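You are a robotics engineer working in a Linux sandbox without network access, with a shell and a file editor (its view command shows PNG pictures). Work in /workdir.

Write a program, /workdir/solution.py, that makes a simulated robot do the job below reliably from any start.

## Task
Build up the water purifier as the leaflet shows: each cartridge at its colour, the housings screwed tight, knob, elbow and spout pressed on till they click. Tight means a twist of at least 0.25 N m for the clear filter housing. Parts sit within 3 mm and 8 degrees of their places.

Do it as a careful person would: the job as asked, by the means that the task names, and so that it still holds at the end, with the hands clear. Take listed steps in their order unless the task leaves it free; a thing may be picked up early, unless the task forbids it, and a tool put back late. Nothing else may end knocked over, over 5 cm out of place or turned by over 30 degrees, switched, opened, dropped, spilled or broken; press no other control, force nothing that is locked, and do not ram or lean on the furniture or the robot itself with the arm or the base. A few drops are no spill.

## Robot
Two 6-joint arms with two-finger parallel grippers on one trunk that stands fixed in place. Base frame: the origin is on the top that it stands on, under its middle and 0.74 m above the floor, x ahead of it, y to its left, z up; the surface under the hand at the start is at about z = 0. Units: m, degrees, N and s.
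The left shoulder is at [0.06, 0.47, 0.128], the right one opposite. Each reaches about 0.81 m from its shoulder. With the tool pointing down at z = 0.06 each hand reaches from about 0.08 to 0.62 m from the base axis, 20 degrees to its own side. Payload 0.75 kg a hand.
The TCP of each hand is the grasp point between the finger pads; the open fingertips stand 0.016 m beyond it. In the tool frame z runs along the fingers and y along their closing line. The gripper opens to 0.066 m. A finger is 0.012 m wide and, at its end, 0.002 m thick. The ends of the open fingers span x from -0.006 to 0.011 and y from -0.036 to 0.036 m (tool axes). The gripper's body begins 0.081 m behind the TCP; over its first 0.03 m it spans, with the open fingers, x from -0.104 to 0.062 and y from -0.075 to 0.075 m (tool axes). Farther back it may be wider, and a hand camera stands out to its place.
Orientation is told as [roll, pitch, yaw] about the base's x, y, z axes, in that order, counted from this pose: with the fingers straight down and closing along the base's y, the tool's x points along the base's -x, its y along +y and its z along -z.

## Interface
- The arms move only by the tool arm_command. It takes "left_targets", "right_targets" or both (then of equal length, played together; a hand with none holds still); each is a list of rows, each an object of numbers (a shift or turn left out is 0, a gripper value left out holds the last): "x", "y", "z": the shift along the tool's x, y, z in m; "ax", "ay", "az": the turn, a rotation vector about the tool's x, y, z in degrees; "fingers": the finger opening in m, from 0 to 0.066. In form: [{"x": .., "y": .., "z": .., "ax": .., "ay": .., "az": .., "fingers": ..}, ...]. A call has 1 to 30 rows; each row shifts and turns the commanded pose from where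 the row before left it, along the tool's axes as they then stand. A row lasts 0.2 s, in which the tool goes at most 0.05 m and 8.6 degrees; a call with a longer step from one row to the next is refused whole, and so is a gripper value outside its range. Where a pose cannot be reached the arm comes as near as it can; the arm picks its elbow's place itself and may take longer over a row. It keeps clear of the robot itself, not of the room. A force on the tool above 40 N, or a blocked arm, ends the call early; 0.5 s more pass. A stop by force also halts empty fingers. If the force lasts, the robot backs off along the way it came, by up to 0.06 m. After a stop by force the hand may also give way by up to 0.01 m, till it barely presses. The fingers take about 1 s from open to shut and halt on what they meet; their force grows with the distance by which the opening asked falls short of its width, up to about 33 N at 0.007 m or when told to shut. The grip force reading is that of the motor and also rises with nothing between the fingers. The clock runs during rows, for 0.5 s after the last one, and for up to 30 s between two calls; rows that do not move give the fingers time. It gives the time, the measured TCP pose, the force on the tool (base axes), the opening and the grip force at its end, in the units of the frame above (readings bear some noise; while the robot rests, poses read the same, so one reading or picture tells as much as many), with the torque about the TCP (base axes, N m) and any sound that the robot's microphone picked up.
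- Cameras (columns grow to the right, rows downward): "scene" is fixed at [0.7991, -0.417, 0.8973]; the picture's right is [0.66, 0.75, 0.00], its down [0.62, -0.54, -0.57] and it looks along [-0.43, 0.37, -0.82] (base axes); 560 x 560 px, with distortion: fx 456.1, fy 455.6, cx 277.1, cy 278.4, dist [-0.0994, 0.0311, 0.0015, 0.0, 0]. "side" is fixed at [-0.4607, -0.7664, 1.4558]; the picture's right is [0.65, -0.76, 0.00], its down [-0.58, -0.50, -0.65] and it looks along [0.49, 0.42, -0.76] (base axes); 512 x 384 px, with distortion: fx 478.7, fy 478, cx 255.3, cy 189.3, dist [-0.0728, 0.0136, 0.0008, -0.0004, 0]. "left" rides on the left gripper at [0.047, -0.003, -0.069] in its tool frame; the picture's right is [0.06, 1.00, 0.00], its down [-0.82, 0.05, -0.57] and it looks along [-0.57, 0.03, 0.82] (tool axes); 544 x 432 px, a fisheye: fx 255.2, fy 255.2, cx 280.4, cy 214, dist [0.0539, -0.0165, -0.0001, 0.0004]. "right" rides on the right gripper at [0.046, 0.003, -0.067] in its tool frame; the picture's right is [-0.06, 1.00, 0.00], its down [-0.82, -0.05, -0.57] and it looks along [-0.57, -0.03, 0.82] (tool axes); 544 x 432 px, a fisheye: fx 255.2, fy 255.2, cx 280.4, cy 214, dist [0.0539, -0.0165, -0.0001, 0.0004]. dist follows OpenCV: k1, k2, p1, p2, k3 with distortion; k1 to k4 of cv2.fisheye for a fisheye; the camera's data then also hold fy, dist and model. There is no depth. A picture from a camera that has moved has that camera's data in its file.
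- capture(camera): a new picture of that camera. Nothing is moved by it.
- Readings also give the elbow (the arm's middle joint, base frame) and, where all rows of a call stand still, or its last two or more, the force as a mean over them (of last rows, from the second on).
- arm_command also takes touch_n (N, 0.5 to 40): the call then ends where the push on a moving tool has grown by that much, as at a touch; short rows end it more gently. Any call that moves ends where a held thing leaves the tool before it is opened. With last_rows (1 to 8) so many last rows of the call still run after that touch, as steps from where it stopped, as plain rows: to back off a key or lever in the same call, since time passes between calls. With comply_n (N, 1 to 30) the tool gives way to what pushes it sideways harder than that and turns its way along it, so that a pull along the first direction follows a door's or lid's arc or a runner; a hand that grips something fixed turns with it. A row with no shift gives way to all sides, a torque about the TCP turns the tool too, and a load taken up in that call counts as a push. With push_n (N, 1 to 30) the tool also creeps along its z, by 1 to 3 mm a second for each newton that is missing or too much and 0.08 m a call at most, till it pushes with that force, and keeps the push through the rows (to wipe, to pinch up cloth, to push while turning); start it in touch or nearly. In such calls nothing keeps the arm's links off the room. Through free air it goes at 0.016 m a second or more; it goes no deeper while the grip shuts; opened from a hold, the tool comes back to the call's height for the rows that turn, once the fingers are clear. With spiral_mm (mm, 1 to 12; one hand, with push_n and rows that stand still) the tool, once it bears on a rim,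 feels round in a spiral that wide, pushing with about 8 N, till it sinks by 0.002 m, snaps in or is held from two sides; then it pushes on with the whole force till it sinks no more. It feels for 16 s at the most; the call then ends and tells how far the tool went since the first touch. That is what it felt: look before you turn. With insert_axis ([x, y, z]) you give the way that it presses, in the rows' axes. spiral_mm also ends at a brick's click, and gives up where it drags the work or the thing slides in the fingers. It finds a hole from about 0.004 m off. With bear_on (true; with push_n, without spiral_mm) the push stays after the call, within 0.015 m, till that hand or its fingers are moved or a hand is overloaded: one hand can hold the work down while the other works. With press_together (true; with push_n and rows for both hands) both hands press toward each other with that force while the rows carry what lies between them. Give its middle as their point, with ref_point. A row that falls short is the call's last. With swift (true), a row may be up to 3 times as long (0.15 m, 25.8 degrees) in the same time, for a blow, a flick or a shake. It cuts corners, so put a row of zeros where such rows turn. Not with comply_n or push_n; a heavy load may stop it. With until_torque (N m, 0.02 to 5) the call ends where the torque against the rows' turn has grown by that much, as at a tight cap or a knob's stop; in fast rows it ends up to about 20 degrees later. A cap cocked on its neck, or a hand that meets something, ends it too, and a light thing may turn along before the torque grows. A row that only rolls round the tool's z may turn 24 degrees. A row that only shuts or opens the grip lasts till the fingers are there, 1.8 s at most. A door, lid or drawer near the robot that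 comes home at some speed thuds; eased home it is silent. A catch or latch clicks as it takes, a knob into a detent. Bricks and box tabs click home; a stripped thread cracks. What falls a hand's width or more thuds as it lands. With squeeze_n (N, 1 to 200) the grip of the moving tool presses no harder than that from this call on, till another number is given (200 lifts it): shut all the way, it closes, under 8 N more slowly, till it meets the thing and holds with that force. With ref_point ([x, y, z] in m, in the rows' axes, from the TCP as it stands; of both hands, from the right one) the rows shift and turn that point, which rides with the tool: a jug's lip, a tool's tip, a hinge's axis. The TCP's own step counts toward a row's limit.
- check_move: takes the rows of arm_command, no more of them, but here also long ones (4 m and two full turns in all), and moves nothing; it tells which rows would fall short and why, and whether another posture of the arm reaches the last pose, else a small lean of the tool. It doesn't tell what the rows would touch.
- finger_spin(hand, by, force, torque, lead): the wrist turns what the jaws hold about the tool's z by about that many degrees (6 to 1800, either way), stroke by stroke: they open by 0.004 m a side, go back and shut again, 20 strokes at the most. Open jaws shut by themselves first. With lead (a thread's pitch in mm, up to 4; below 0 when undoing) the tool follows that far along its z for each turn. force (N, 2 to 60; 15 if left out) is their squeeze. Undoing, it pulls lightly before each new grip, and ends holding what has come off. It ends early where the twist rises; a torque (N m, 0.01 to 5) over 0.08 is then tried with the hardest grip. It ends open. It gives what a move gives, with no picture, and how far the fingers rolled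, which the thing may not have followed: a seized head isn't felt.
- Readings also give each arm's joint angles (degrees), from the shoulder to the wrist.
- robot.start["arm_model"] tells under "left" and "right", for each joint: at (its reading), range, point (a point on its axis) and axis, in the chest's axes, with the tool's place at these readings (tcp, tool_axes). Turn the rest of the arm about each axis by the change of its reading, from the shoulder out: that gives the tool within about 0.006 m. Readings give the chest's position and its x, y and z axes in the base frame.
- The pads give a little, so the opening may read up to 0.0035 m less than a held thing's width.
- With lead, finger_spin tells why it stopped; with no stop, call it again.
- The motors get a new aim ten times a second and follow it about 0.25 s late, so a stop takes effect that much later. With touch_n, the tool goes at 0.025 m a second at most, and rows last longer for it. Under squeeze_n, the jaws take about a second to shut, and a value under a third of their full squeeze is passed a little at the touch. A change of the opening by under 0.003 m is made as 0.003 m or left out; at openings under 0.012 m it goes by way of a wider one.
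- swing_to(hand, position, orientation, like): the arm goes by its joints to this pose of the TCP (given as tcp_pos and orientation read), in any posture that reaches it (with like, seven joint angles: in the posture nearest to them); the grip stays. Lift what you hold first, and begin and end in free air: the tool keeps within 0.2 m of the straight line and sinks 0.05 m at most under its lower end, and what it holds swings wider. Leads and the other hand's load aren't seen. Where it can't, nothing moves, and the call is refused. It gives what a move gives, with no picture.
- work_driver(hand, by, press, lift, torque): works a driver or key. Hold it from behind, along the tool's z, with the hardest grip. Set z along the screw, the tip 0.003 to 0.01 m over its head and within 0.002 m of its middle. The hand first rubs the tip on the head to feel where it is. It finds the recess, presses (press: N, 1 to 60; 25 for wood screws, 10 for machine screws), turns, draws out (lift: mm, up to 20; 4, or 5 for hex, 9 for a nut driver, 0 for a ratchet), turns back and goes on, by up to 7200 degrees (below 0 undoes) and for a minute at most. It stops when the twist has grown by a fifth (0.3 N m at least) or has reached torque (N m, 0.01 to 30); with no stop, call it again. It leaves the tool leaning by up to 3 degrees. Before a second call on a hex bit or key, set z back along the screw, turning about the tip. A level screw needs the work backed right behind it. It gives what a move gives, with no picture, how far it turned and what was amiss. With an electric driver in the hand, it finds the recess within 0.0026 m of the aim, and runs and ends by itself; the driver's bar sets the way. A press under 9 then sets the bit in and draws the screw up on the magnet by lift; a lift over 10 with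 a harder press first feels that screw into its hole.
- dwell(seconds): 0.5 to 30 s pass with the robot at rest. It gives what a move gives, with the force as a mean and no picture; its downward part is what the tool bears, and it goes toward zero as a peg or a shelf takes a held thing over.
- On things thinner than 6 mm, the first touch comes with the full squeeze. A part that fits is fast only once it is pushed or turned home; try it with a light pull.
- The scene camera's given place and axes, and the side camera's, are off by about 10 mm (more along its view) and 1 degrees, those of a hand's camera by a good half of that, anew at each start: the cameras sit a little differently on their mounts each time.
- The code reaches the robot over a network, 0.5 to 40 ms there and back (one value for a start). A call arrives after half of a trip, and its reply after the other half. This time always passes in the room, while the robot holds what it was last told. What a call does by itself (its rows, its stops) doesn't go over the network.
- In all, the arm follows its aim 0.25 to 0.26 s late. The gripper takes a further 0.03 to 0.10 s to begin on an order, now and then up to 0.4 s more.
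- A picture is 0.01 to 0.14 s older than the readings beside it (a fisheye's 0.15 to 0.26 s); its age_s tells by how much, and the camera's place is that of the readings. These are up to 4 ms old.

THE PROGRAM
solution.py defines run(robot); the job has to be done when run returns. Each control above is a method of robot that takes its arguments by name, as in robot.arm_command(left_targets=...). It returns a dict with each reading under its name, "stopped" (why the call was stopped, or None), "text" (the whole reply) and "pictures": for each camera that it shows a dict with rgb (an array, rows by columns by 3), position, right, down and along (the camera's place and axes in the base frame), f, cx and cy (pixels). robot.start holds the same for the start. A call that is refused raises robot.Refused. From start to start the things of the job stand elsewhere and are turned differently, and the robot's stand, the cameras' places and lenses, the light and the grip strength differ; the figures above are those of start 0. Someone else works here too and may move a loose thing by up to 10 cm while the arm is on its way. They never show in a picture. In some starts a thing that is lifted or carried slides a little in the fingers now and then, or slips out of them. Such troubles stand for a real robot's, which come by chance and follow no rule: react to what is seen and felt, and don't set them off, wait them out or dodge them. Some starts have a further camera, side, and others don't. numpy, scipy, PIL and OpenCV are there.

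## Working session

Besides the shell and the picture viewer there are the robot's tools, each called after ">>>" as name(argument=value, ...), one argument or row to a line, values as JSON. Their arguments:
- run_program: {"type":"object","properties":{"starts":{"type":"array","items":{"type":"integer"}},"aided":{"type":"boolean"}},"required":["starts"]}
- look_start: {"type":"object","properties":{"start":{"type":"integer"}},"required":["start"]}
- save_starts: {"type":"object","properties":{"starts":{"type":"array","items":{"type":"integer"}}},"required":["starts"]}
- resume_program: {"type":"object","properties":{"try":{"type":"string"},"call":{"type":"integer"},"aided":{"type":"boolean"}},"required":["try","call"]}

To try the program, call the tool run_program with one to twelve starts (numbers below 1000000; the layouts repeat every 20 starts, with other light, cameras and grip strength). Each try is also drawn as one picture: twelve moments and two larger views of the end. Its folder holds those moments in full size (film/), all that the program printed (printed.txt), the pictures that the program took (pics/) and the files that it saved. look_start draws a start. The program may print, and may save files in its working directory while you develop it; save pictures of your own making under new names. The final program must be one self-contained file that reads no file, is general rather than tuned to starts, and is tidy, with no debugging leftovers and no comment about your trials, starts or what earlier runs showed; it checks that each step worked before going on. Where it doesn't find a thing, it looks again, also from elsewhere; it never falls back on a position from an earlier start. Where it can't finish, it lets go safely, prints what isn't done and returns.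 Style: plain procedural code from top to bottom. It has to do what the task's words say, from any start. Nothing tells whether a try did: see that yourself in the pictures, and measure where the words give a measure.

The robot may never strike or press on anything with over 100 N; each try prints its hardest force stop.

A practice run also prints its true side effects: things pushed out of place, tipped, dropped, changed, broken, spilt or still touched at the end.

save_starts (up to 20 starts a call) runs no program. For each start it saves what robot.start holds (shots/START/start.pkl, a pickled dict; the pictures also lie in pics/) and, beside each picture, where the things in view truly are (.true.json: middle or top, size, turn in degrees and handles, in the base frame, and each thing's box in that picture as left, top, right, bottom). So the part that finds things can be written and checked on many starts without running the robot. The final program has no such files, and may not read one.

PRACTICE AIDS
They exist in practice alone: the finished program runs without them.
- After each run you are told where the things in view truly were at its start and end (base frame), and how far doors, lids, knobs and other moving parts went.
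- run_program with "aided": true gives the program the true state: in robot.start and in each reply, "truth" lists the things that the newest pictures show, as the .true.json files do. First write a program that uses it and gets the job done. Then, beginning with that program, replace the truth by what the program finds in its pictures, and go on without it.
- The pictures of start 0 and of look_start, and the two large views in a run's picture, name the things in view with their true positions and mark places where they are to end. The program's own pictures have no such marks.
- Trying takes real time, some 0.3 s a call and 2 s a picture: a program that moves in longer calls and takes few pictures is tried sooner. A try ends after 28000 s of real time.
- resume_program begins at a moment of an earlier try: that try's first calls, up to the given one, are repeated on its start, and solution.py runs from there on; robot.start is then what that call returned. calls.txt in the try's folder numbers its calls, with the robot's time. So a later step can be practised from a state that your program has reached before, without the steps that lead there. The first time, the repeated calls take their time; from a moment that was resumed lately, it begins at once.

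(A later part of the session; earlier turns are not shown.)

```bash
cd /workdir && wc -l src/*.py && cat src/h_job.py
```

```text
   316 src/a_arm.py
   119 src/b_shapes.py
   342 src/c_eye.py
   203 src/d_find.py
    42 src/dev0.py
   121 src/dev1.py
   313 src/e_room.py
    10 src/exp_head.py
   171 src/f_plan.py
   165 src/g_base.py
   555 src/h_job.py
  2357 total


# ---------------------------------------------------------------- picking up and putting down

SPOTS = np.vstack([np.zeros(3), circle(0.0022, 7)[[0, 3, 1, 4, 2, 5]], circle(0.0038, 6, 30, 330)])

# How freely a held thing is fitted to a picture, and how far off (pixels) its edges are sought.
LEEWAY, RING_LEEWAY = ([0.002, 0.0007, 0.002, 1, 3, 1], (13, 8, 5, 3, 2)), ([0.002, 0.001, 0.002, 5, 5, 3], (13, 8, 5, 3, 2))
END_ON_LEEWAY = ([0.0004, 0.0005, 0.001, 0.7, 1.2, 1], (4, 3, 2))


def pick(thing, leg):
    hand, grasp, kind = leg["hand"], leg["grasp"], thing["kind"]
    give_way_to(hand)
    grip(opening_for(grasp), hand)
    hover = max(0.035, extent(thing)[1] - carry(leg["before"], grasp["point"])[2] + 0.025)
    travel(hand, shifted(leg["before"] @ grasp["pose"], hover * UP))
    found = fit(kind, leg["before"], [look(hand)], [0.002, 0.002, 0.0007, 1, 1, 2], (6, 4, 2, 2), all_but(thing))
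    if found["share"] < 0.55 * thing["share"]:
        raise Trouble("it is no longer where it was seen")
    goal = found["pose"] @ grasp["pose"]
    glide({hand: shifted(goal, (hover - 0.012) * UP)})
    settle(hand, shifted(goal, (hover - 0.012) * UP), tolerance=0.0015, tries=2)
    world["bumps"].append(carry(goal, finger_points(round(finger_gap(hand), 3))[:36]))
    glide({hand: goal}, 0.008)
    if tool(hand)[2, 3] - goal[2, 3] < 0.007:
        settle(hand, goal, tolerance=0.001, tries=3)
    if tool(hand)[2, 3] - goal[2, 3] > 0.003:
        raise Trouble("something is in the fingers' way")
    if kind == "ring" and not thing["racked"]:
        glide({hand: shifted(goal, -0.003 * UP)})
    in_hand = invert(tool(hand)) @ found["pose"]
    grip(0, hand)
    if "rough" in grasp:
        grasp["width"] = max(finger_gap(hand) + 0.0015, 0.005)
    closing, point = in_hand[:3, :3] @ grasp["pose"][:3, 1], carry(in_hand, grasp["point"])
    squaring = unit(np.cross(closing, [0, 1, 0])) * angle_between(closing, np.array([0, 1, 0]))
    world["held"][hand] = {"kind": kind, "grasp": grasp, "resting": True, "failures": thing.get("failures", 0),
                           "in_hand": nudged(in_hand, np.array([0, -point[1], 0, *squaring]), point)}
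    forget(thing)
    check_hold(hand)
    world["bumps"].pop()
    rise(hand, 0.03)
    world["held"][hand]["resting"] = False
    world["heard"].clear()


def still_held(hand):
    return finger_gap(hand) > 0.45 * world["held"][hand]["grasp"]["width"]


def check_hold(hand):
    if not still_held(hand) or not -0.0045 < finger_gap(hand) - world["held"][hand]["grasp"]["width"] < 0.0025:
        raise Trouble("it is not between the fingers as it should be")


def load_of(hand):
    load = world["held"][hand]
    return {"kind": load["kind"], "pose": tool(hand) @ load["in_hand"], "merit": 1.0, "failures": load["failures"]}


def refit_load(hand, view, bumped):
    """Sees how the held thing sits in the fingers now. It may have slid down, or swivelled where it was bumped.

    Where it does not show there, it is sought farther before and behind the middle of the pads. The spout shows too
    little for that while it is seen end on."""
    load, pose, others = load_of(hand), tool(hand), all_but(None)
    kind, grasped = load["kind"], carry(load["pose"], world["held"][hand]["grasp"]["point"])
    end_on = kind == "spout" and load["pose"][:3, 2] @ pose[:3, 2] < -0.9
    spread, reaches = END_ON_LEEWAY if end_on else RING_LEEWAY if kind == "ring" else LEEWAY
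    near = [np.array([0, 0, -slide, 0, 0, 0]) for slide in ([0] if kind == "ring" else [0, 0.005, 0.01])]
    near += [np.array([0, 0, 0, *swivel * pose[:3, 1]]) for swivel in (-5, 5, -10, 10) if bumped]
    far = [np.array([*aside * pose[:3, 0] - slide * UP, 0, 0, 0]) for aside in (-0.004, 0.004, -0.008, 0.008) for slide in (0, 0.005)]
    for changes, least in [(near, 0.5)] if end_on else [(near, 0.5), (far, 0.65)]:
        found = [fit(kind, nudged(load["pose"], change, grasped), [view], spread, reaches, others, pose[:3, :3]) for change in changes]
        doubt = np.minimum(np.arange(len(found)), 1) * (0.15 if end_on and not bumped else 0.07)
        best = found[int(np.argmax([result["support"] / (result["shown"] + 3) for result in found] - doubt))]
        if best["share"] > least and best["support"] > 9:
            world["held"][hand]["in_hand"] = invert(pose) @ best["pose"]
            return


def foot_of(hand):
    """The held thing's origin, in the tool's frame."""
    return world["held"][hand]["in_hand"][:3, 3]


def line_up(leg, bumped=False):
    """Brings the held thing to just above its place, as the best view of the base shows that. Gives the tool's goal."""
    hand, load, place = leg["hand"], world["held"][leg["hand"]], leg["after"]
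    sightings = []
    travel(hand, shifted(place @ invert(load["in_hand"]), (leg["entry"] + 0.022) * UP))
    for number in range(4):
        view = look(hand)
        check_hold(hand)
        refit_load(hand, view, bumped and number == 0)
        if "seat" in leg:
            sightings.append(refit_base(view, solids_of([load_of(hand)])))
            place = max(reversed(sightings), key=lambda found: min(found["support"], 60))["pose"] @ leg["seat"]
        goal = place @ invert(load["in_hand"])
        above = shifted(goal, (leg["entry"] + 0.005) * UP)
        missing = length(carry(above, foot_of(hand)) - carry(tool(hand), foot_of(hand)))
        if missing > 0.003:
            glide({hand: above}, 0.008)
        settle(hand, above, foot_of(hand))
        if missing < 0.003 or "seat" not in leg:
            break
    return goal


def height_over(hand, goal):
    return (carry(tool(hand), foot_of(hand)) - carry(goal, foot_of(hand)))[2]


def sinks_to(hand, goal, height, pace=0.004):
    """Lowers the held thing to this height over its goal. Tells whether it came along."""
    glide({hand: shifted(goal, height * UP)}, pace)
    check_hold(hand)
    return height_over(hand, goal) < height + 0.0055


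def feel_down(hand, goal, wanted):
    """Lowers the held thing in short steps, till it is under the wanted height or meets something. Gives its height."""
    height = height_over(hand, goal)
    for step in range(12):
        settle(hand, shifted(goal, (height - 0.0035) * UP), foot_of(hand), tries=1)
        before, height = height, height_over(hand, goal)
        if height < wanted or (step and before - height < 0.001):
            break
    return height


def find_opening(hand, goal, entry, count):
    """Feels for the opening at several spots around the goal. Gives the goal under the spot where the thing went in, or None."""
    rim = entry + 0.002
    for aside in SPOTS[:count]:
        aim = shifted(goal, about_z(bearing(goal[:, 1]) - 90) @ aside)
        settle(hand, shifted(aim, (rim + 0.003) * UP), foot_of(hand), 0.0005)
        height = feel_down(hand, aim, entry - 0.0065)
        check_hold(hand)
        if height < entry - 0.0065:
            return aim
        rim = max(height, entry - 0.002)
        settle(hand, shifted(tool(hand), (rim + 0.004 - height) * UP), foot_of(hand), 0.001, 2)
    return None


def lower(leg):
    """Lowers the held thing into its place. Gives the tool's goal."""
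    hand, entry = leg["hand"], leg["entry"]
    for number, count in enumerate((7, len(SPOTS), len(SPOTS))):
        goal = line_up(leg, number > 0)
        way_in = find_opening(hand, goal, entry, count) if entry > 0.012 else goal
        if way_in is not None and entry > 0.03:
            if sinks_to(hand, way_in, 0.007, 0.012):
                settle(hand, shifted(goal, 0.007 * UP), foot_of(hand))
            way_in = goal if height_over(hand, goal) < 0.0125 else None
        if way_in is not None and sinks_to(hand, way_in, -0.001):
            world["held"][hand]["resting"] = True
            return way_in
        glide({hand: shifted(goal, (entry + 0.022) * UP)}, 0.008)
    raise Trouble("it does not go into its place")


def release(hand):
    """Opens the fingers and lifts them clear. Gives the thing as it should now lie."""
    thing, opening = load_of(hand), max(opening_for(world["held"][hand]["grasp"]) - 0.003, finger_gap(hand) + 0.007)
    del world["held"][hand]
    world["things"].append(thing)
    relax(hand)
    grip(opening, hand)
    rise(hand, max(0.03, extent(thing)[1] + 0.015 - carry(tool(hand), hand_points(hand))[:, 2].min()))
    return thing


def put_aside(hand):
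    """Sets the held thing down on a bare spot, tilted as it is."""
    load, group = load_of(hand), obstacles()
    foot = np.append(centre_of(load)[:2], min(extent(load)[0], carry(tool(hand), hand_points(hand))[:, 2].min()))
    goals = [pose @ shifted(tool(hand), -foot) for spot in free_spots(group) for pose in turns_of(frame(spot + 0.002 * UP))]
    cost, number = easiest(hand, goals, finger_gap(hand) + 0.012, 0.03, group)
    if not np.isfinite(cost):
        raise Trouble("there is no room to put it down")
    travel(hand, shifted(goals[number], 0.03 * UP))
    glide({hand: goals[number]}, 0.006)


def let_go(hand):
    """Leaves the hand empty and clear, whatever state it is in."""
    load = world["held"].get(hand)
    with contextlib.suppress(Trouble):
        if load and not load["resting"] and still_held(hand):
            rise(hand, 0.02)
            put_aside(hand)
    with contextlib.suppress(Trouble):
        if load:
            dropped = not load["resting"] and not still_held(hand)
            thing = release(hand)
            if dropped:
                thing["pose"] = shifted(thing["pose"], (floors_under(centre_of(thing))[-1] - extent(thing)[0]) * UP)
        else:
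            relax(hand)
            if world["reply"][hand + "_finger_force"] > 10 and finger_gap(hand) > 0.002:
                grip(finger_gap(hand) + 0.012, hand)
            rise(hand, 0.04)


def fetch(thing, seats, entry):
    """Picks a thing up, so held that it can go to one of the seats; on the way it may be put down and taken anew."""
    for _ in range(4):
        thing["failures"] = thing.get("failures", 0) + 1
        leg = plan(thing, {"poses": [world["base"] @ seat for seat in seats], "entry": entry, "on_base": True})
        pick(thing, leg)
        if leg["final"]:
            return leg
        if leg["after"] is None:
            put_aside(leg["hand"])
        else:
            lower(leg)
        release(leg["hand"]).update(failures=thing["failures"] - 1, merit=2.0)
        thing = locate(thing["kind"])
    raise Trouble("it cannot be taken the right way round")


# ---------------------------------------------------------------- fitting the parts

PITCH, THREAD, TIGHT = 0.003, 0.010, 0.42    # of a housing: pitch and length of its thread, and the twist at which it is left
STROKE, RUN_DOWN = 300, 750                  # degrees: one turn of the wrist, and how far a housing is turned fast
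SNAPS = ("knob", "elbow", "spout")
LANDMARKS = (("housing", "blue"), ("knob", "black"))    # fitted parts that help to see where the base is
PUSHES, PUSHING_GAP = (7, 13, 18, 24, 30, 35), 0.006
ASTRIDE, ASTRIDE_GAP = tipped(LOOSE_LEAN) @ fan((0, 0, 0.05), 0.009, [-2], ALONG_X, rolls=[180])[0]["pose"], 0.026
OUTLET_PINCHES, OUTLET_GAP = fan((0, -0.021, 0.028), 0.0126, range(-45, 46, 15), ALONG_X, depth=0.011), 0.05

# How far over its seat a part comes to rest before it is pressed or screwed home, how long its way in is,
# and how many of the pushes it gets while it is held.
OFFERS = {"ring": (0, 0.018, 0), "stopper": (0.0055, 0.004, 2), "housing": (THREAD, 0.097, 1), "knob": (0.001, 0.013, 1),
          "elbow": (0.001, 0.013, 0), "spout": (0.001, 0.013, 2), **dict.fromkeys(CARTRIDGES, (0, 0.0135, 0))}


def set_ring(ring, seat):
    """The ring is offered aslant, hooked behind the boss, drawn toward the fingers and let fall."""
    wall = np.array([0, -RING_RADIUS, 0])
    offer = frame(wall + [0, 0.003, BOSS_TOP + 0.0055 - seat[2, 3]], spin([-10, 0, 0])) @ frame(-wall)
    leg = fetch(ring, [pose @ offer for pose in turns_of(seat)], OFFERS["ring"][1])
    hand, goal = leg["hand"], line_up(leg)
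    glide({hand: goal}, 0.004)
    settle(hand, goal, foot_of(hand), tries=2)
    world["held"][hand]["resting"] = True
    glide({hand: shifted(goal, -0.005 * leg["after"][:3, 1] * [1, 1, 0])}, 0.002)
    return hand, release(hand)


def clicked():
    return world["begun"] in SNAPS and any(word in sound for sound in world["heard"] for word in ("snap", "click"))


def press(hand, goal, point, forces, enough=lambda force, height: False):
    """Pushes down ever harder and steers against a drift aside, till it clicks or that is enough."""
    aim = goal
    for force in forces:
        bear_down(hand, aim, point, force)
        off = carry(tool(hand), point) - carry(goal, point)
        aim = shifted(aim, -0.6 * off * [1, 1, 0])
        if clicked() or enough(force, off[2]):
            return


def set_part(thing, seat):
    """Sets a part into its place and presses it as far as the fingers' hold is good for."""
    kind = thing["kind"]
    height, entry, pushes = OFFERS[kind]
    offer = shifted(seat, height * UP)
    yaws = range(0, 360, 15) if kind in ROUND else (0, -12, 12, -24, 24) if kind == "elbow" else [0]
    leg = fetch(thing, [offer @ flat_pose(0, 0, yaw) for yaw in yaws], entry)
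    hand, goal = leg["hand"], lower(leg)
    press(hand, goal, foot_of(hand), PUSHES[:pushes])
    thing = release(hand)
    thing["turned"] = 0
    return hand, thing


def turn_in(seat, thing):
    """By how many degrees a thing is turned from how it is to sit."""
    return bearing((invert(world["base"] @ seat) @ thing["pose"])[:, 0])


def square_up(elbow, seat):
    """Turns the elbow to the front while it is still loose: the fingers close lightly on its outlet, till it shows right."""
    hand, lead = nearest_hand(centre_of(elbow)), 0
    for number in range(4):
        pinches = [seat @ flat_pose(0, 0, lead) @ grasp["pose"] for grasp in OUTLET_PINCHES]
        cost, choice = easiest(hand, [world["base"] @ pinch for pinch in pinches], OUTLET_GAP, 0.03, obstacles(elbow))
        if not np.isfinite(cost):
            raise Trouble("no hand reaches its outlet")
        give_way_to(hand)
        grip(OUTLET_GAP, hand)
        travel(hand, shifted(world["base"] @ pinches[choice], 0.035 * UP))
        goal = refit_base(look(hand), solids_of([elbow]))["pose"] @ pinches[choice]
        glide({hand: goal}, 0.008)
        settle(hand, goal)
        grip(0.012, hand)
        grip(OUTLET_GAP, hand)
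        rise(hand, 0.035)
        elbow["pose"] = world["base"] @ seat
        if not (examine(elbow) and sits_in("elbow", elbow["pose"], world["base"] @ seat, OFFERS["elbow"][0])):
            raise Trouble("it has left its port")
        if abs(turn_in(seat, elbow)) < 3 + 0.7 * number:
            return
        lead = np.clip(lead - 0.7 * turn_in(seat, elbow), -10, 10)
    raise Trouble("it does not turn to the front")


def push_home(thing, seat):
    """Pushes on a part's top with the fingertips, as upright as may be."""
    kind, tips = thing["kind"], np.array([0.004, 0, FINGERTIP])
    top = carry(world["base"] @ seat, [0, 0, 2 * middle_of(kind)[2]])
    hand, options = nearest_hand(top), []
    for tilt in (0, 10, 20, 30):
        poses = [frame(top - axes @ tips, axes) for roll in range(-150, 151, 15) for axes in [leaning(hand, top, tilt, roll)]]
        cost, number = easiest(hand, poses, PUSHING_GAP, 0.03, obstacles(thing))
        options.append((cost + tilt / 20, poses[number]))
    cost, goal = min(options, key=lambda option: option[0])
    if not np.isfinite(cost):
        raise Trouble("no hand reaches it from above")
    give_way_to(hand)
    grip(PUSHING_GAP, hand)
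    travel(hand, shifted(goal, 0.02 * UP))
    glide({hand: shifted(goal, 0.01 * UP)})
    settle(hand, shifted(goal, 0.01 * UP), tips, 0.001, 3)
    glide({hand: goal}, 0.004)
    press(hand, goal, tips, PUSHES, lambda force, height: height < (0.0015 if kind == "stopper" and force > 20 else -0.007))
    relax(hand)
    rise(hand, 0.035)
    return hand


def push_spout(spout, seat):
    """The loose spout leans toward its neck, and does not click so. The hand comes down astride the neck till the palm
    lies on it, grips the tube, rights it and pushes."""
    hand, foot = nearest_hand(centre_of(spout)), invert(ASTRIDE)[:3, 3]
    give_way_to(hand)
    grip(ASTRIDE_GAP, hand)
    travel(hand, shifted(world["base"] @ seat @ ASTRIDE, 0.105 * UP))
    place = refit_base(look(hand), solids_of([spout]))["pose"] @ seat
    goal = place @ ASTRIDE
    glide({hand: shifted(goal, 0.01 * UP)}, 0.012)
    settle(hand, shifted(goal, 0.01 * UP))
    glide({hand: goal}, 0.004)
    bear_down(hand, goal, foot, PUSHES[0])
    grip(0, hand)
    if abs(finger_gap(hand) - 0.008) > 0.003:
        raise Trouble("the fingers have missed its tube")
    goal = place @ tipped(0.5 - LOOSE_LEAN) @ invert(place) @ tool(hand)
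    glide({hand: goal}, 0.003)
    settle(hand, goal)
    press(hand, goal, foot, PUSHES)
    relax(hand)
    grip(ASTRIDE_GAP, hand)
    rise(hand, 0.105)
    return hand


def twist(hand, rate):
    """One stroke of the wrist that follows the thread. Tells whether the housing is tight."""
    for _ in range(STROKE // (25 * rate)):
        if command({hand: [{"az": rate, "z": 1.2 * PITCH * rate / 360}] * 25}, until_torque=0.3)["stopped"]:
            return any(command({hand: [{"az": 1.0}]})[hand + "_wrist_torque"][2] > TIGHT for _ in range(14))
    return False


def thread_holds(hand):
    """Pulls lightly at the gripped housing. If it comes along, it is set onto its thread anew."""
    pose = tool(hand)
    bear_down(hand, pose, np.zeros(3), -9)
    if tool(hand)[2, 3] - pose[2, 3] < 0.003:
        return True
    glide({hand: shifted(pose, 0.016 * UP)}, 0.004)
    settle(hand, shifted(pose, 0.016 * UP))
    glide({hand: shifted(pose, 0.004 * UP)}, 0.004)
    bear_down(hand, pose, np.zeros(3), PUSHES[0])
    return False


def screw_tight(housing, seat):
    """Turns a housing down from above, stroke by stroke, slowly toward the end, till the wrist feels it tight."""
    hand = nearest_hand(centre_of(housing))
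    housing.setdefault("turned", RUN_DOWN)
    give_way_to(hand)
    grip(WIDE_OPEN, hand)
    for stroke in range(9):
        point = carry(world["base"] @ seat, [0, 0, 0.096 + max(0, THREAD - PITCH * housing["turned"] / 360)])
        if stroke == 0:
            travel(hand, frame(point + 0.042 * UP, leaning(hand, point, 0, STROKE / 2)))
            axis = (refit_base(look(hand), solids_of([housing]))["pose"] @ seat)[:2, 3]
        start = frame([*axis, point[2]], leaning(hand, point, 0, STROKE / 2))
        if stroke == 0:
            settle(hand, shifted(start, 0.04 * UP), tolerance=0.0015, tries=2)
            glide({hand: start}, 0.008)
        else:
            swing(hand, joints_for(hand, start))
        settle(hand, start, tolerance=0.001, tries=3)
        grip(0, hand)
        if abs(finger_gap(hand) - 0.055) > 0.004:
            raise Trouble("the fingers have missed the housing")
        first = joints(hand)[5]
        tight = twist(hand, 6 if housing["turned"] < RUN_DOWN else 2)
        housing["turned"] += wrap(joints(hand)[5] - first - STROKE / 2) + STROKE / 2
        swing(hand, joints(hand))
        world["threaded"] = world["threaded"] or thread_holds(hand)
        housing["turned"] *= world["threaded"]
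        relax(hand)
        grip(WIDE_OPEN, hand)
        if tight and world["threaded"]:
            rise(hand, 0.05)
            return hand
    raise Trouble("the housing does not get tight")


def sits_in(kind, pose, seat, higher):
    """Whether a part sits in its seat. One that may rest higher, not yet home, may lean more, and the elbow be turned."""
    off, middle = invert(seat) @ pose, (0.015 if higher and kind == "spout" else middle_of(kind)[2]) * UP
    shift = carry(off, middle) - middle
    lean, turn = angle_between(off[:3, 2], UP), 0 if kind in ROUND else abs(bearing(off[:, 0]))
    if higher:
        return length(shift - np.clip(shift[2], 0, higher) * UP) < 0.0045 and lean < 11 and turn < (36 if kind == "elbow" else 6)
    return length(shift) < 0.003 and np.hypot(lean, turn) < 7.5


def confirm(hand, thing, seat, higher=0.0):
    """Looks whether a part sits in its seat: first from where the hand is, in doubt from two more sides."""
    kind, view, expected = thing["kind"], look(hand), flat_pose(0, 0, turn_in(seat, thing), higher)
    thing["pose"] = world["base"] @ seat @ expected
    place = refit_base(view, solids_of([thing]))["pose"] @ seat
    found = fit_turned(kind, place @ expected, [view], [0.002, 0.002, 0.003, 3, 3, 5], (8, 5, 3, 2), all_but(thing))
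    if found["share"] > LEAST_SHARE.get(kind, 0.6) and sits_in(kind, found["pose"], place, higher):
        return True
    return examine(thing) and sits_in(kind, thing["pose"], world["base"] @ seat, higher)


def is_fast():
    """A part that has clicked home or caught its thread is not to be lifted again: the base would come along."""
    return clicked() or world["threaded"]


def try_to_fit(kind, seat):
    """One try, which goes on from how things lie. Gives the part, and whether it shows right in the end."""
    known, height = [thing for thing in world["things"] if thing["kind"] == kind], OFFERS[kind][0]
    thing = min(known, key=lambda thing: length(centre_of(thing) - (world["base"] @ seat)[:3, 3])) if is_fast() else locate(kind)
    hand = nearest_hand(centre_of(thing))
    if not is_fast() and not sits_in(kind, thing["pose"], world["base"] @ seat, height):
        hand, thing = (set_ring if kind == "ring" else set_part)(thing, seat)
        if kind in SNAPS and not clicked() and not confirm(hand, thing, seat, height):
            raise Trouble("it does not stand in its place")
    if kind == "elbow" and not clicked():
        square_up(thing, seat)
    if kind in ("stopper", *SNAPS) and not clicked():
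        hand = (push_spout if kind == "spout" else push_home)(thing, seat)
    if kind == "housing":
        hand = screw_tight(thing, seat)
    if kind in SNAPS and not clicked():
        raise Trouble("it did not click")
    return thing, confirm(hand, thing, seat)


def build_on(name, kind, seat):
    """Fits one part. Tells whether it sits right; one that is fast is left as it sits."""
    world.update(begun=kind, searches=0, heard=[], bumps=[], threaded=False)
    for _ in range(ATTEMPTS):
        try:
            thing, right = try_to_fit(kind, seat)
            if not right and not is_fast():
                raise Trouble("it does not sit right")
            forget(thing)
            world["wanted"][kind] -= 1
            world["fitted"] += [(*carry(seat, ends), radius, tint if (kind, tint) in LANDMARKS else None)
                                for *ends, radius, tint in (FLAT_RING if kind == "ring" else SHAPES[kind])]
            return right
        except Trouble as trouble:
            print(f"{name}: {trouble}")
            for hand in HANDS:
                if np.abs(joints(hand) - parking(hand)).max() > 3:
                    let_go(hand)
            with contextlib.suppress(Trouble):
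                seek_base()
    raise Trouble("it could not be fitted")


# ---------------------------------------------------------------- the job

ATTEMPTS = 7


def steps(colours):
    """The leaflet's steps: name, kind of part and its seat on the base."""
    def on_bosses(name, kinds, height):
        return [(f"{name} {number + 1}", kind, frame([*boss, height])) for number, (kind, boss) in enumerate(zip(kinds, BOSSES))]

    return (on_bosses("sealing ring", ["ring"] * 3, 0.0322) + on_bosses("cartridge", colours, 0.0445)
            + on_bosses("stopper", ["stopper"] * 3, 0.1213) + on_bosses("housing", ["housing"] * 3, 0.034)
            + [("knob", "knob", frame([*STEM, 0.034])), ("elbow", "elbow", frame([*INLET, PLUG_SEAT])),
               ("spout", "spout", frame([*OUTLET, PLUG_SEAT]))])


def begin(robot):
    world.clear()
    world.update(robot=robot, reply=robot.start, calibration={hand: np.zeros(len(CALIBRATION_SPREAD)) for hand in HANDS},
                 heard=[], held={}, things=[], fitted=[], decoys=[], begun=None,
                 clutter=np.zeros((0, 3)), bumps=[],
                 base=flat_pose(0.35, 0, 0), leaflet=(0.5, 0),
                 wanted={**dict.fromkeys(POSTURES, 1), "ring": 3, "stopper": 3, "housing": 3})
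    world["mount"] = {hand: mount_of(hand, robot.start["pictures"][hand]) for hand in HANDS}
    world["aim"] = {hand: joints(hand) for hand in HANDS}
    for hand in sorted(HANDS, key=lambda hand: -abs(tool(hand)[1, 3])):
        swing(hand, aloft(hand, joints(hand), CRUISE + 0.03))
        swing(hand, parking(hand))


def prepare():
    """Finds the base, calibrates the arms on it, brings it within reach and finds the parts. Gives the labels' colours."""
    for _ in range(3):
        world.update(sightings=[], stands=[])
        try:
            world["base"], views = find_base_anywhere()
            world["leaflet"] = find_leaflet(views)
            calibrate_on_base(10)
            world["leaflet"] = find_leaflet(views)
            search(views)
            bring_base()
            views = calibrate_on_base(4) + survey(0)
            search(views[8:])
            colours = read_labels(views)
            if colours:
                return colours
        except Trouble as trouble:
            print("getting ready:", trouble)
    raise Trouble("the base could not be set up")


def run(robot):
    to_do, amiss = steps(CARTRIDGES), []
    try:
        begin(robot)
        to_do = steps(prepare())
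        while to_do:
            if not build_on(*to_do[0]):
                amiss.append(to_do[0][0] + " (fast, but it does not show straight)")
            to_do.pop(0)
    except Trouble as trouble:
        print("Stopped:", trouble)
    for hand in HANDS:
        with contextlib.suppress(Trouble):
            park(hand)
    amiss += [name for name, _, _ in to_do]
    print("Not done: " + ", ".join(amiss) if amiss else "The purifier is built up.")
```

```bash
cd /workdir && cat src/a_arm.py
```

```text
"""Builds up the three-stage water purifier in the order of its leaflet."""
import contextlib
import functools
import itertools

import cv2
import numpy as np
from scipy.optimize import least_squares

HANDS = ("left", "right")
UP = np.array([0.0, 0.0, 1.0])
FINGERS_DOWN = np.diag([-1.0, 1.0, -1.0])
WIDE_OPEN, FINGERTIP = 0.066, 0.016

# What the program knows while it runs: the robot, its last reply, the arms' calibration and aims, the things found.
world = {}


class Trouble(Exception):
    """A step did not go as planned."""


# ---------------------------------------------------------------- frames

def spin(vector):
    """Rotation matrix of a rotation vector in degrees."""
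    return cv2.Rodrigues(np.radians(np.asarray(vector, float)))[0]


def spin_of(axes):
    """Rotation vector in degrees of a rotation matrix."""
    return np.degrees(cv2.Rodrigues(np.ascontiguousarray(axes))[0].ravel())


def about_y(angle):
    return spin([0, angle, 0])


def about_z(angle):
    return spin([0, 0, angle])


def frame(position=(0, 0, 0), axes=None):
    pose = np.eye(4)
    pose[:3, 3] = position
    if axes is not None:
        pose[:3, :3] = axes
    return pose


def invert(pose):
    return frame(-pose[:3, :3].T @ pose[:3, 3], pose[:3, :3].T)


def carry(pose, points):
    return np.asarray(points, float) @ pose[:3, :3].T + pose[:3, 3]


def shifted(pose, shift):
    return frame(pose[:3, 3] + shift, pose[:3, :3])


def flat_pose(x, y, yaw, z=0.0):
    return frame([x, y, z], about_z(yaw))


def tipped(angle):
    """Leaning toward its own front."""
    return frame(axes=spin([angle, 0, 0]))


def blend(start, end, share):
    turn = spin_of(start[:3, :3].T @ end[:3, :3])
    return frame(start[:3, 3] + share * (end[:3, 3] - start[:3, 3]), start[:3, :3] @ spin(share * turn))


def length(vectors):
    return np.linalg.norm(vectors, axis=-1)


def unit(vectors):
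    return vectors / (length(vectors)[..., None] + 1e-12)


def bearing(vector):
    return np.degrees(np.arctan2(vector[1], vector[0]))


def angle_between(a, b):
    return np.degrees(np.arctan2(length(np.cross(a, b)), np.dot(a, b)))


def wrap(angle):
    return (angle + 180) % 360 - 180


# ---------------------------------------------------------------- the arms

SHOULDER = {"left": np.array([0.06, 0.47, 0.128]), "right": np.array([0.06, -0.47, 0.128])}
UPPER_ARM, FOREARM, HAND = np.array([0.0596, 0.0, 0.3]), 0.3, 0.2
JOINT_LOW, JOINT_HIGH = np.array([-130, -95, 14, -150, 14, -168]), np.array([130, 66, 165, 150, 122, 168])
STIFFNESS = np.array([43, 265, 227, 10.4, 37, 10.4])       # N m per radian
FRICTION = np.array([0.15, 0.5, 0.42, 0.15, 0.22, 0.18])   # degrees by which a moving joint trails its aim

# An arm's calibration: joint offsets, shift and lean of its foot, shift and turn of its camera (degrees and m).
OFFSETS, FOOT_SHIFT, FOOT_LEAN, EYE_SHIFT, EYE_TURN = slice(0, 6), slice(6, 9), slice(9, 11), slice(11, 14), slice(14, 17)
CALIBRATION_SPREAD = np.array([2, .3, .3, 4, 2, 1.5, .004, .004, .002, .25, .25, .004, .004, .004, .5, .5, .5])


def nominal_pose(hand, q):
    upper = about_z(q[0]) @ about_y(q[1])
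    fore = upper @ about_y(q[2])
    axes = fore @ about_z(q[3]) @ about_y(q[4]) @ about_z(q[5])
    return frame(SHOULDER[hand] + upper @ UPPER_ARM + FOREARM * fore[:, 2] + HAND * axes[:, 2], axes)


def nominal_joints(hand, pose):
    wrist = pose[:3, 3] - HAND * pose[:3, 2] - SHOULDER[hand]
    upper = length(UPPER_ARM)
    span = min(length(wrist), upper + FOREARM - 1e-6)
    if not 0.05 < length(wrist) < span + 0.002:
        return None
    crook = np.degrees(np.arctan2(UPPER_ARM[0], UPPER_ARM[2]))
    lean = np.degrees(np.arctan2(length(wrist[:2]), wrist[2])
                      - np.arccos((upper ** 2 + span ** 2 - FOREARM ** 2) / (2 * upper * span)))
    bend = np.degrees(np.arccos((span ** 2 - upper ** 2 - FOREARM ** 2) / (2 * upper * FOREARM)))
    m = (about_z(bearing(wrist)) @ about_y(lean + bend)).T @ pose[:3, :3]
    hand_angles = np.arctan2([m[1, 2], np.hypot(m[0, 2], m[1, 2]), m[2, 1]], [m[0, 2], m[2, 2], -m[2, 0]])
    return np.array([bearing(wrist), lean - crook, bend + crook, *np.degrees(hand_angles)])


def foot_pose(hand, calibration):
    lean = spin([*calibration[FOOT_LEAN], 0])
    return frame(SHOULDER[hand] + calibration[FOOT_SHIFT] - lean @ SHOULDER[hand], lean)


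def pose_at(hand, q):
    """The true pose of the tool at true joint angles."""
    return foot_pose(hand, world["calibration"][hand]) @ nominal_pose(hand, q)


def joints_for(hand, pose):
    """True joint angles for a true pose of the tool, or None."""
    return nominal_joints(hand, invert(foot_pose(hand, world["calibration"][hand])) @ pose)


def easy_joints(hand, pose):
    """As joints_for, but only well inside the joints' ranges."""
    q = joints_for(hand, pose)
    return q if q is not None and np.all(q > JOINT_LOW) and np.all(q < JOINT_HIGH) and q[2] > 27 else None


def read_pose(hand):
    roll, pitch, yaw = world["reply"][hand + "_orientation"]
    return frame(world["reply"][hand + "_tcp_pos"], about_z(yaw) @ about_y(pitch) @ spin([roll, 0, 0]) @ FINGERS_DOWN)


def read_joints(hand):
    return nominal_joints(hand, read_pose(hand))


def joints(hand):
    return read_joints(hand) + world["calibration"][hand][OFFSETS]


def tool(hand):
    return pose_at(hand, joints(hand))


def finger_gap(hand):
    return world["reply"][hand + "_finger_gap"]


def sag(q):
    """By how much the joints' aims must be raised against the arm's weight."""
    upper, fore, hand = np.sin(np.radians([q[1] + 11.3, q[1] + q[2], q[1] + q[2] + q[4] * np.cos(np.radians(q[3]))]))
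    return np.array([0, -0.8 * upper - 0.6 * fore - 0.15 * hand, -0.45 * fore - 0.15 * hand, 0, -0.15 * hand, 0])


def motor_angles(hand, q):
    return q - world["calibration"][hand][OFFSETS] + sag(q)


def leaning(hand, point, tilt=0.0, roll=0.0, swerve=0.0):
    """Tool axes that point down and by tilt away from the shoulder."""
    return about_z(bearing(point - SHOULDER[hand]) + swerve) @ about_y(-tilt) @ about_z(roll) @ FINGERS_DOWN


# ---------------------------------------------------------------- moving

def call(name, **arguments):
    """One call of the robot. It keeps the reply and what was heard."""
    reply = getattr(world["robot"], name)(**arguments)
    world["reply"] = reply
    if reply.get("heard"):
        world["heard"].append(str(reply["heard"]))
    return reply


def aim_where_it_is(hand):
    world["aim"][hand] = joints(hand) - sag(joints(hand))


def swing(hand, q):
    """Goes by the joints to these angles."""
    motors = motor_angles(hand, q)
    pose = nominal_pose(hand, motors)
    m = pose[:3, :3] @ FINGERS_DOWN
    angles = np.degrees([np.arctan2(m[2, 1], m[2, 2]), -np.arcsin(np.clip(m[2, 0], -1, 1)), np.arctan2(m[1, 0], m[0, 0])])
    like = np.insert(motors * ([-1, 1, 1, -1, 1, -1] if hand == "left" else 1), 2, 0)
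    try:
        reply = call("swing_to", hand=hand, position=pose[:3, 3].tolist(), orientation=angles.tolist(), like=like.tolist())
    except world["robot"].Refused:
        return play({hand: [q]})
    world["aim"][hand] = q
    if reply["stopped"]:
        aim_where_it_is(hand)
        raise Trouble(reply["stopped"])


def command(rows, **options):
    """Plays rows for one or both hands. A stop that was not asked for is a trouble."""
    try:
        reply = call("arm_command", **{hand + "_targets": own for hand, own in rows.items()}, **options)
    except world["robot"].Refused as refusal:
        raise Trouble(refusal)
    if reply["stopped"]:
        for hand in rows:
            aim_where_it_is(hand)
        if not options:
            raise Trouble(reply["stopped"])
    return reply


def rows_through(hand, aims):
    poses = [nominal_pose(hand, motor_angles(hand, q)) for q in aims]
    steps = [invert(before) @ after for before, after in zip(poses, poses[1:])]
    return np.array([[*step[:3, 3], *spin_of(step[:3, :3])] for step in steps])


def play(paths, pace=0.03):
    """Leads the aims of one or both arms through lists of joint angles, in rows no longer than the pace."""
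    aims, total = {hand: [world["aim"][hand]] for hand in paths}, 0
    for goals in zip(*paths.values()):
        eighths = np.vstack([rows_through(hand, np.linspace(aims[hand][-1], goal, 9)) for hand, goal in zip(paths, goals)])
        count = 1 + int(8 * max(length(eighths[:, :3]).max() / pace, length(eighths[:, 3:]).max() / 6.5))
        total += count
        for hand, goal in zip(paths, goals):
            aims[hand] += list(np.linspace(aims[hand][-1], goal, count + 1)[1:])
    for first in range(0, total, 30):
        command({hand: [dict(zip(("x", "y", "z", "ax", "ay", "az"), row)) for row in rows_through(hand, own[first:first + 31]).tolist()]
                 for hand, own in aims.items()})
        world["aim"].update({hand: own[min(first + 30, total)] for hand, own in aims.items()})


def joints_near(hand, pose, near):
    """Joint angles for a pose, without a full turn of a joint from the near ones."""
    q = joints_for(hand, pose)
    if q is None:
        raise Trouble(f"the {hand} hand does not reach there")
    return near + wrap(q - near)


def glide(goals, pace=0.02):
    """Takes one or both hands along straight lines. The aims run ahead by the joints' friction."""
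    starts = {hand: tool(hand) for hand in goals}
    steps = [invert(starts[hand]) @ goal for hand, goal in goals.items()]
    count = 1 + int(max(max(length(step[:3, 3]) / pace, length(spin_of(step[:3, :3])) / 5) for step in steps))
    paths = {hand: [] for hand in goals}
    for hand, goal in goals.items():
        q = joints(hand)
        lead = np.clip(world["aim"][hand] - q, -FRICTION, FRICTION)
        for share in np.arange(1, count + 1) / count:
            before, q = q, joints_near(hand, blend(starts[hand], goal, share), q)
            lead = np.where(np.abs(q - before) > 0.03, np.sign(q - before) * FRICTION, lead / 2)
            paths[hand].append(q + lead)
    play(paths)


def settle(hand, goal, point=(0, 0, 0), tolerance=0.0007, tries=4):
    """Nudges the joints till this point of the tool is where the goal has it."""
    wanted = joints_near(hand, goal, joints(hand))
    for _ in range(tries):
        if length((carry(tool(hand), point) - carry(goal, point)) * [1, 1, 0.5]) < tolerance:
            return
        q = joints(hand)
        way, missing = np.sign(wanted - q), np.abs(wanted - q)
        lead = np.clip(world["aim"][hand] - q, -2 * FRICTION - 0.3, 2 * FRICTION + 0.3)
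        push = np.maximum(FRICTION + missing, way * lead + np.maximum(0.7 * missing, 0.04))
        rest = np.clip(lead, -0.6 * FRICTION, 0.6 * FRICTION)
        play({hand: [q + np.where(missing > [0.04, 0.04, 0.04, 0.12, 0.12, 0.3], way * push, rest)]})


def relax(*hands):
    """Takes the strain out of arms that press on something or hold something fixed. A stop does so too."""
    with contextlib.suppress(Trouble):
        play({hand: [joints(hand)] for hand in hands})


def grip(opening, *hands):
    for _ in range(3):
        with contextlib.suppress(Trouble):
            return command({hand: [{"fingers": float(np.clip(opening, 0, WIDE_OPEN))}] for hand in hands})
    raise Trouble("the fingers are blocked")


def bear_down(hand, goal, point, force):
    """Strains the joints so that this point of the tool pushes straight down, on the plumb line that the goal gives it.

    The allowance for friction fades toward the force limit; a stop at that limit merely ends the push."""
    level = carry(tool(hand), point)[2] - carry(goal, point)[2]
    q = joints_near(hand, shifted(goal, level * UP), joints(hand))
    arms = np.array([carry(pose_at(hand, q + turn) - pose_at(hand, q), point)[2] for turn in np.degrees(1e-4) * np.eye(6)]) / 1e-4
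    friction = FRICTION * np.tanh(force * arms / 0.2) * np.clip((34 - force) / 18, 0, 1)
    with contextlib.suppress(Trouble):
        play({hand: [q - np.degrees(force * arms / STIFFNESS) - friction]}, 0.004)
```

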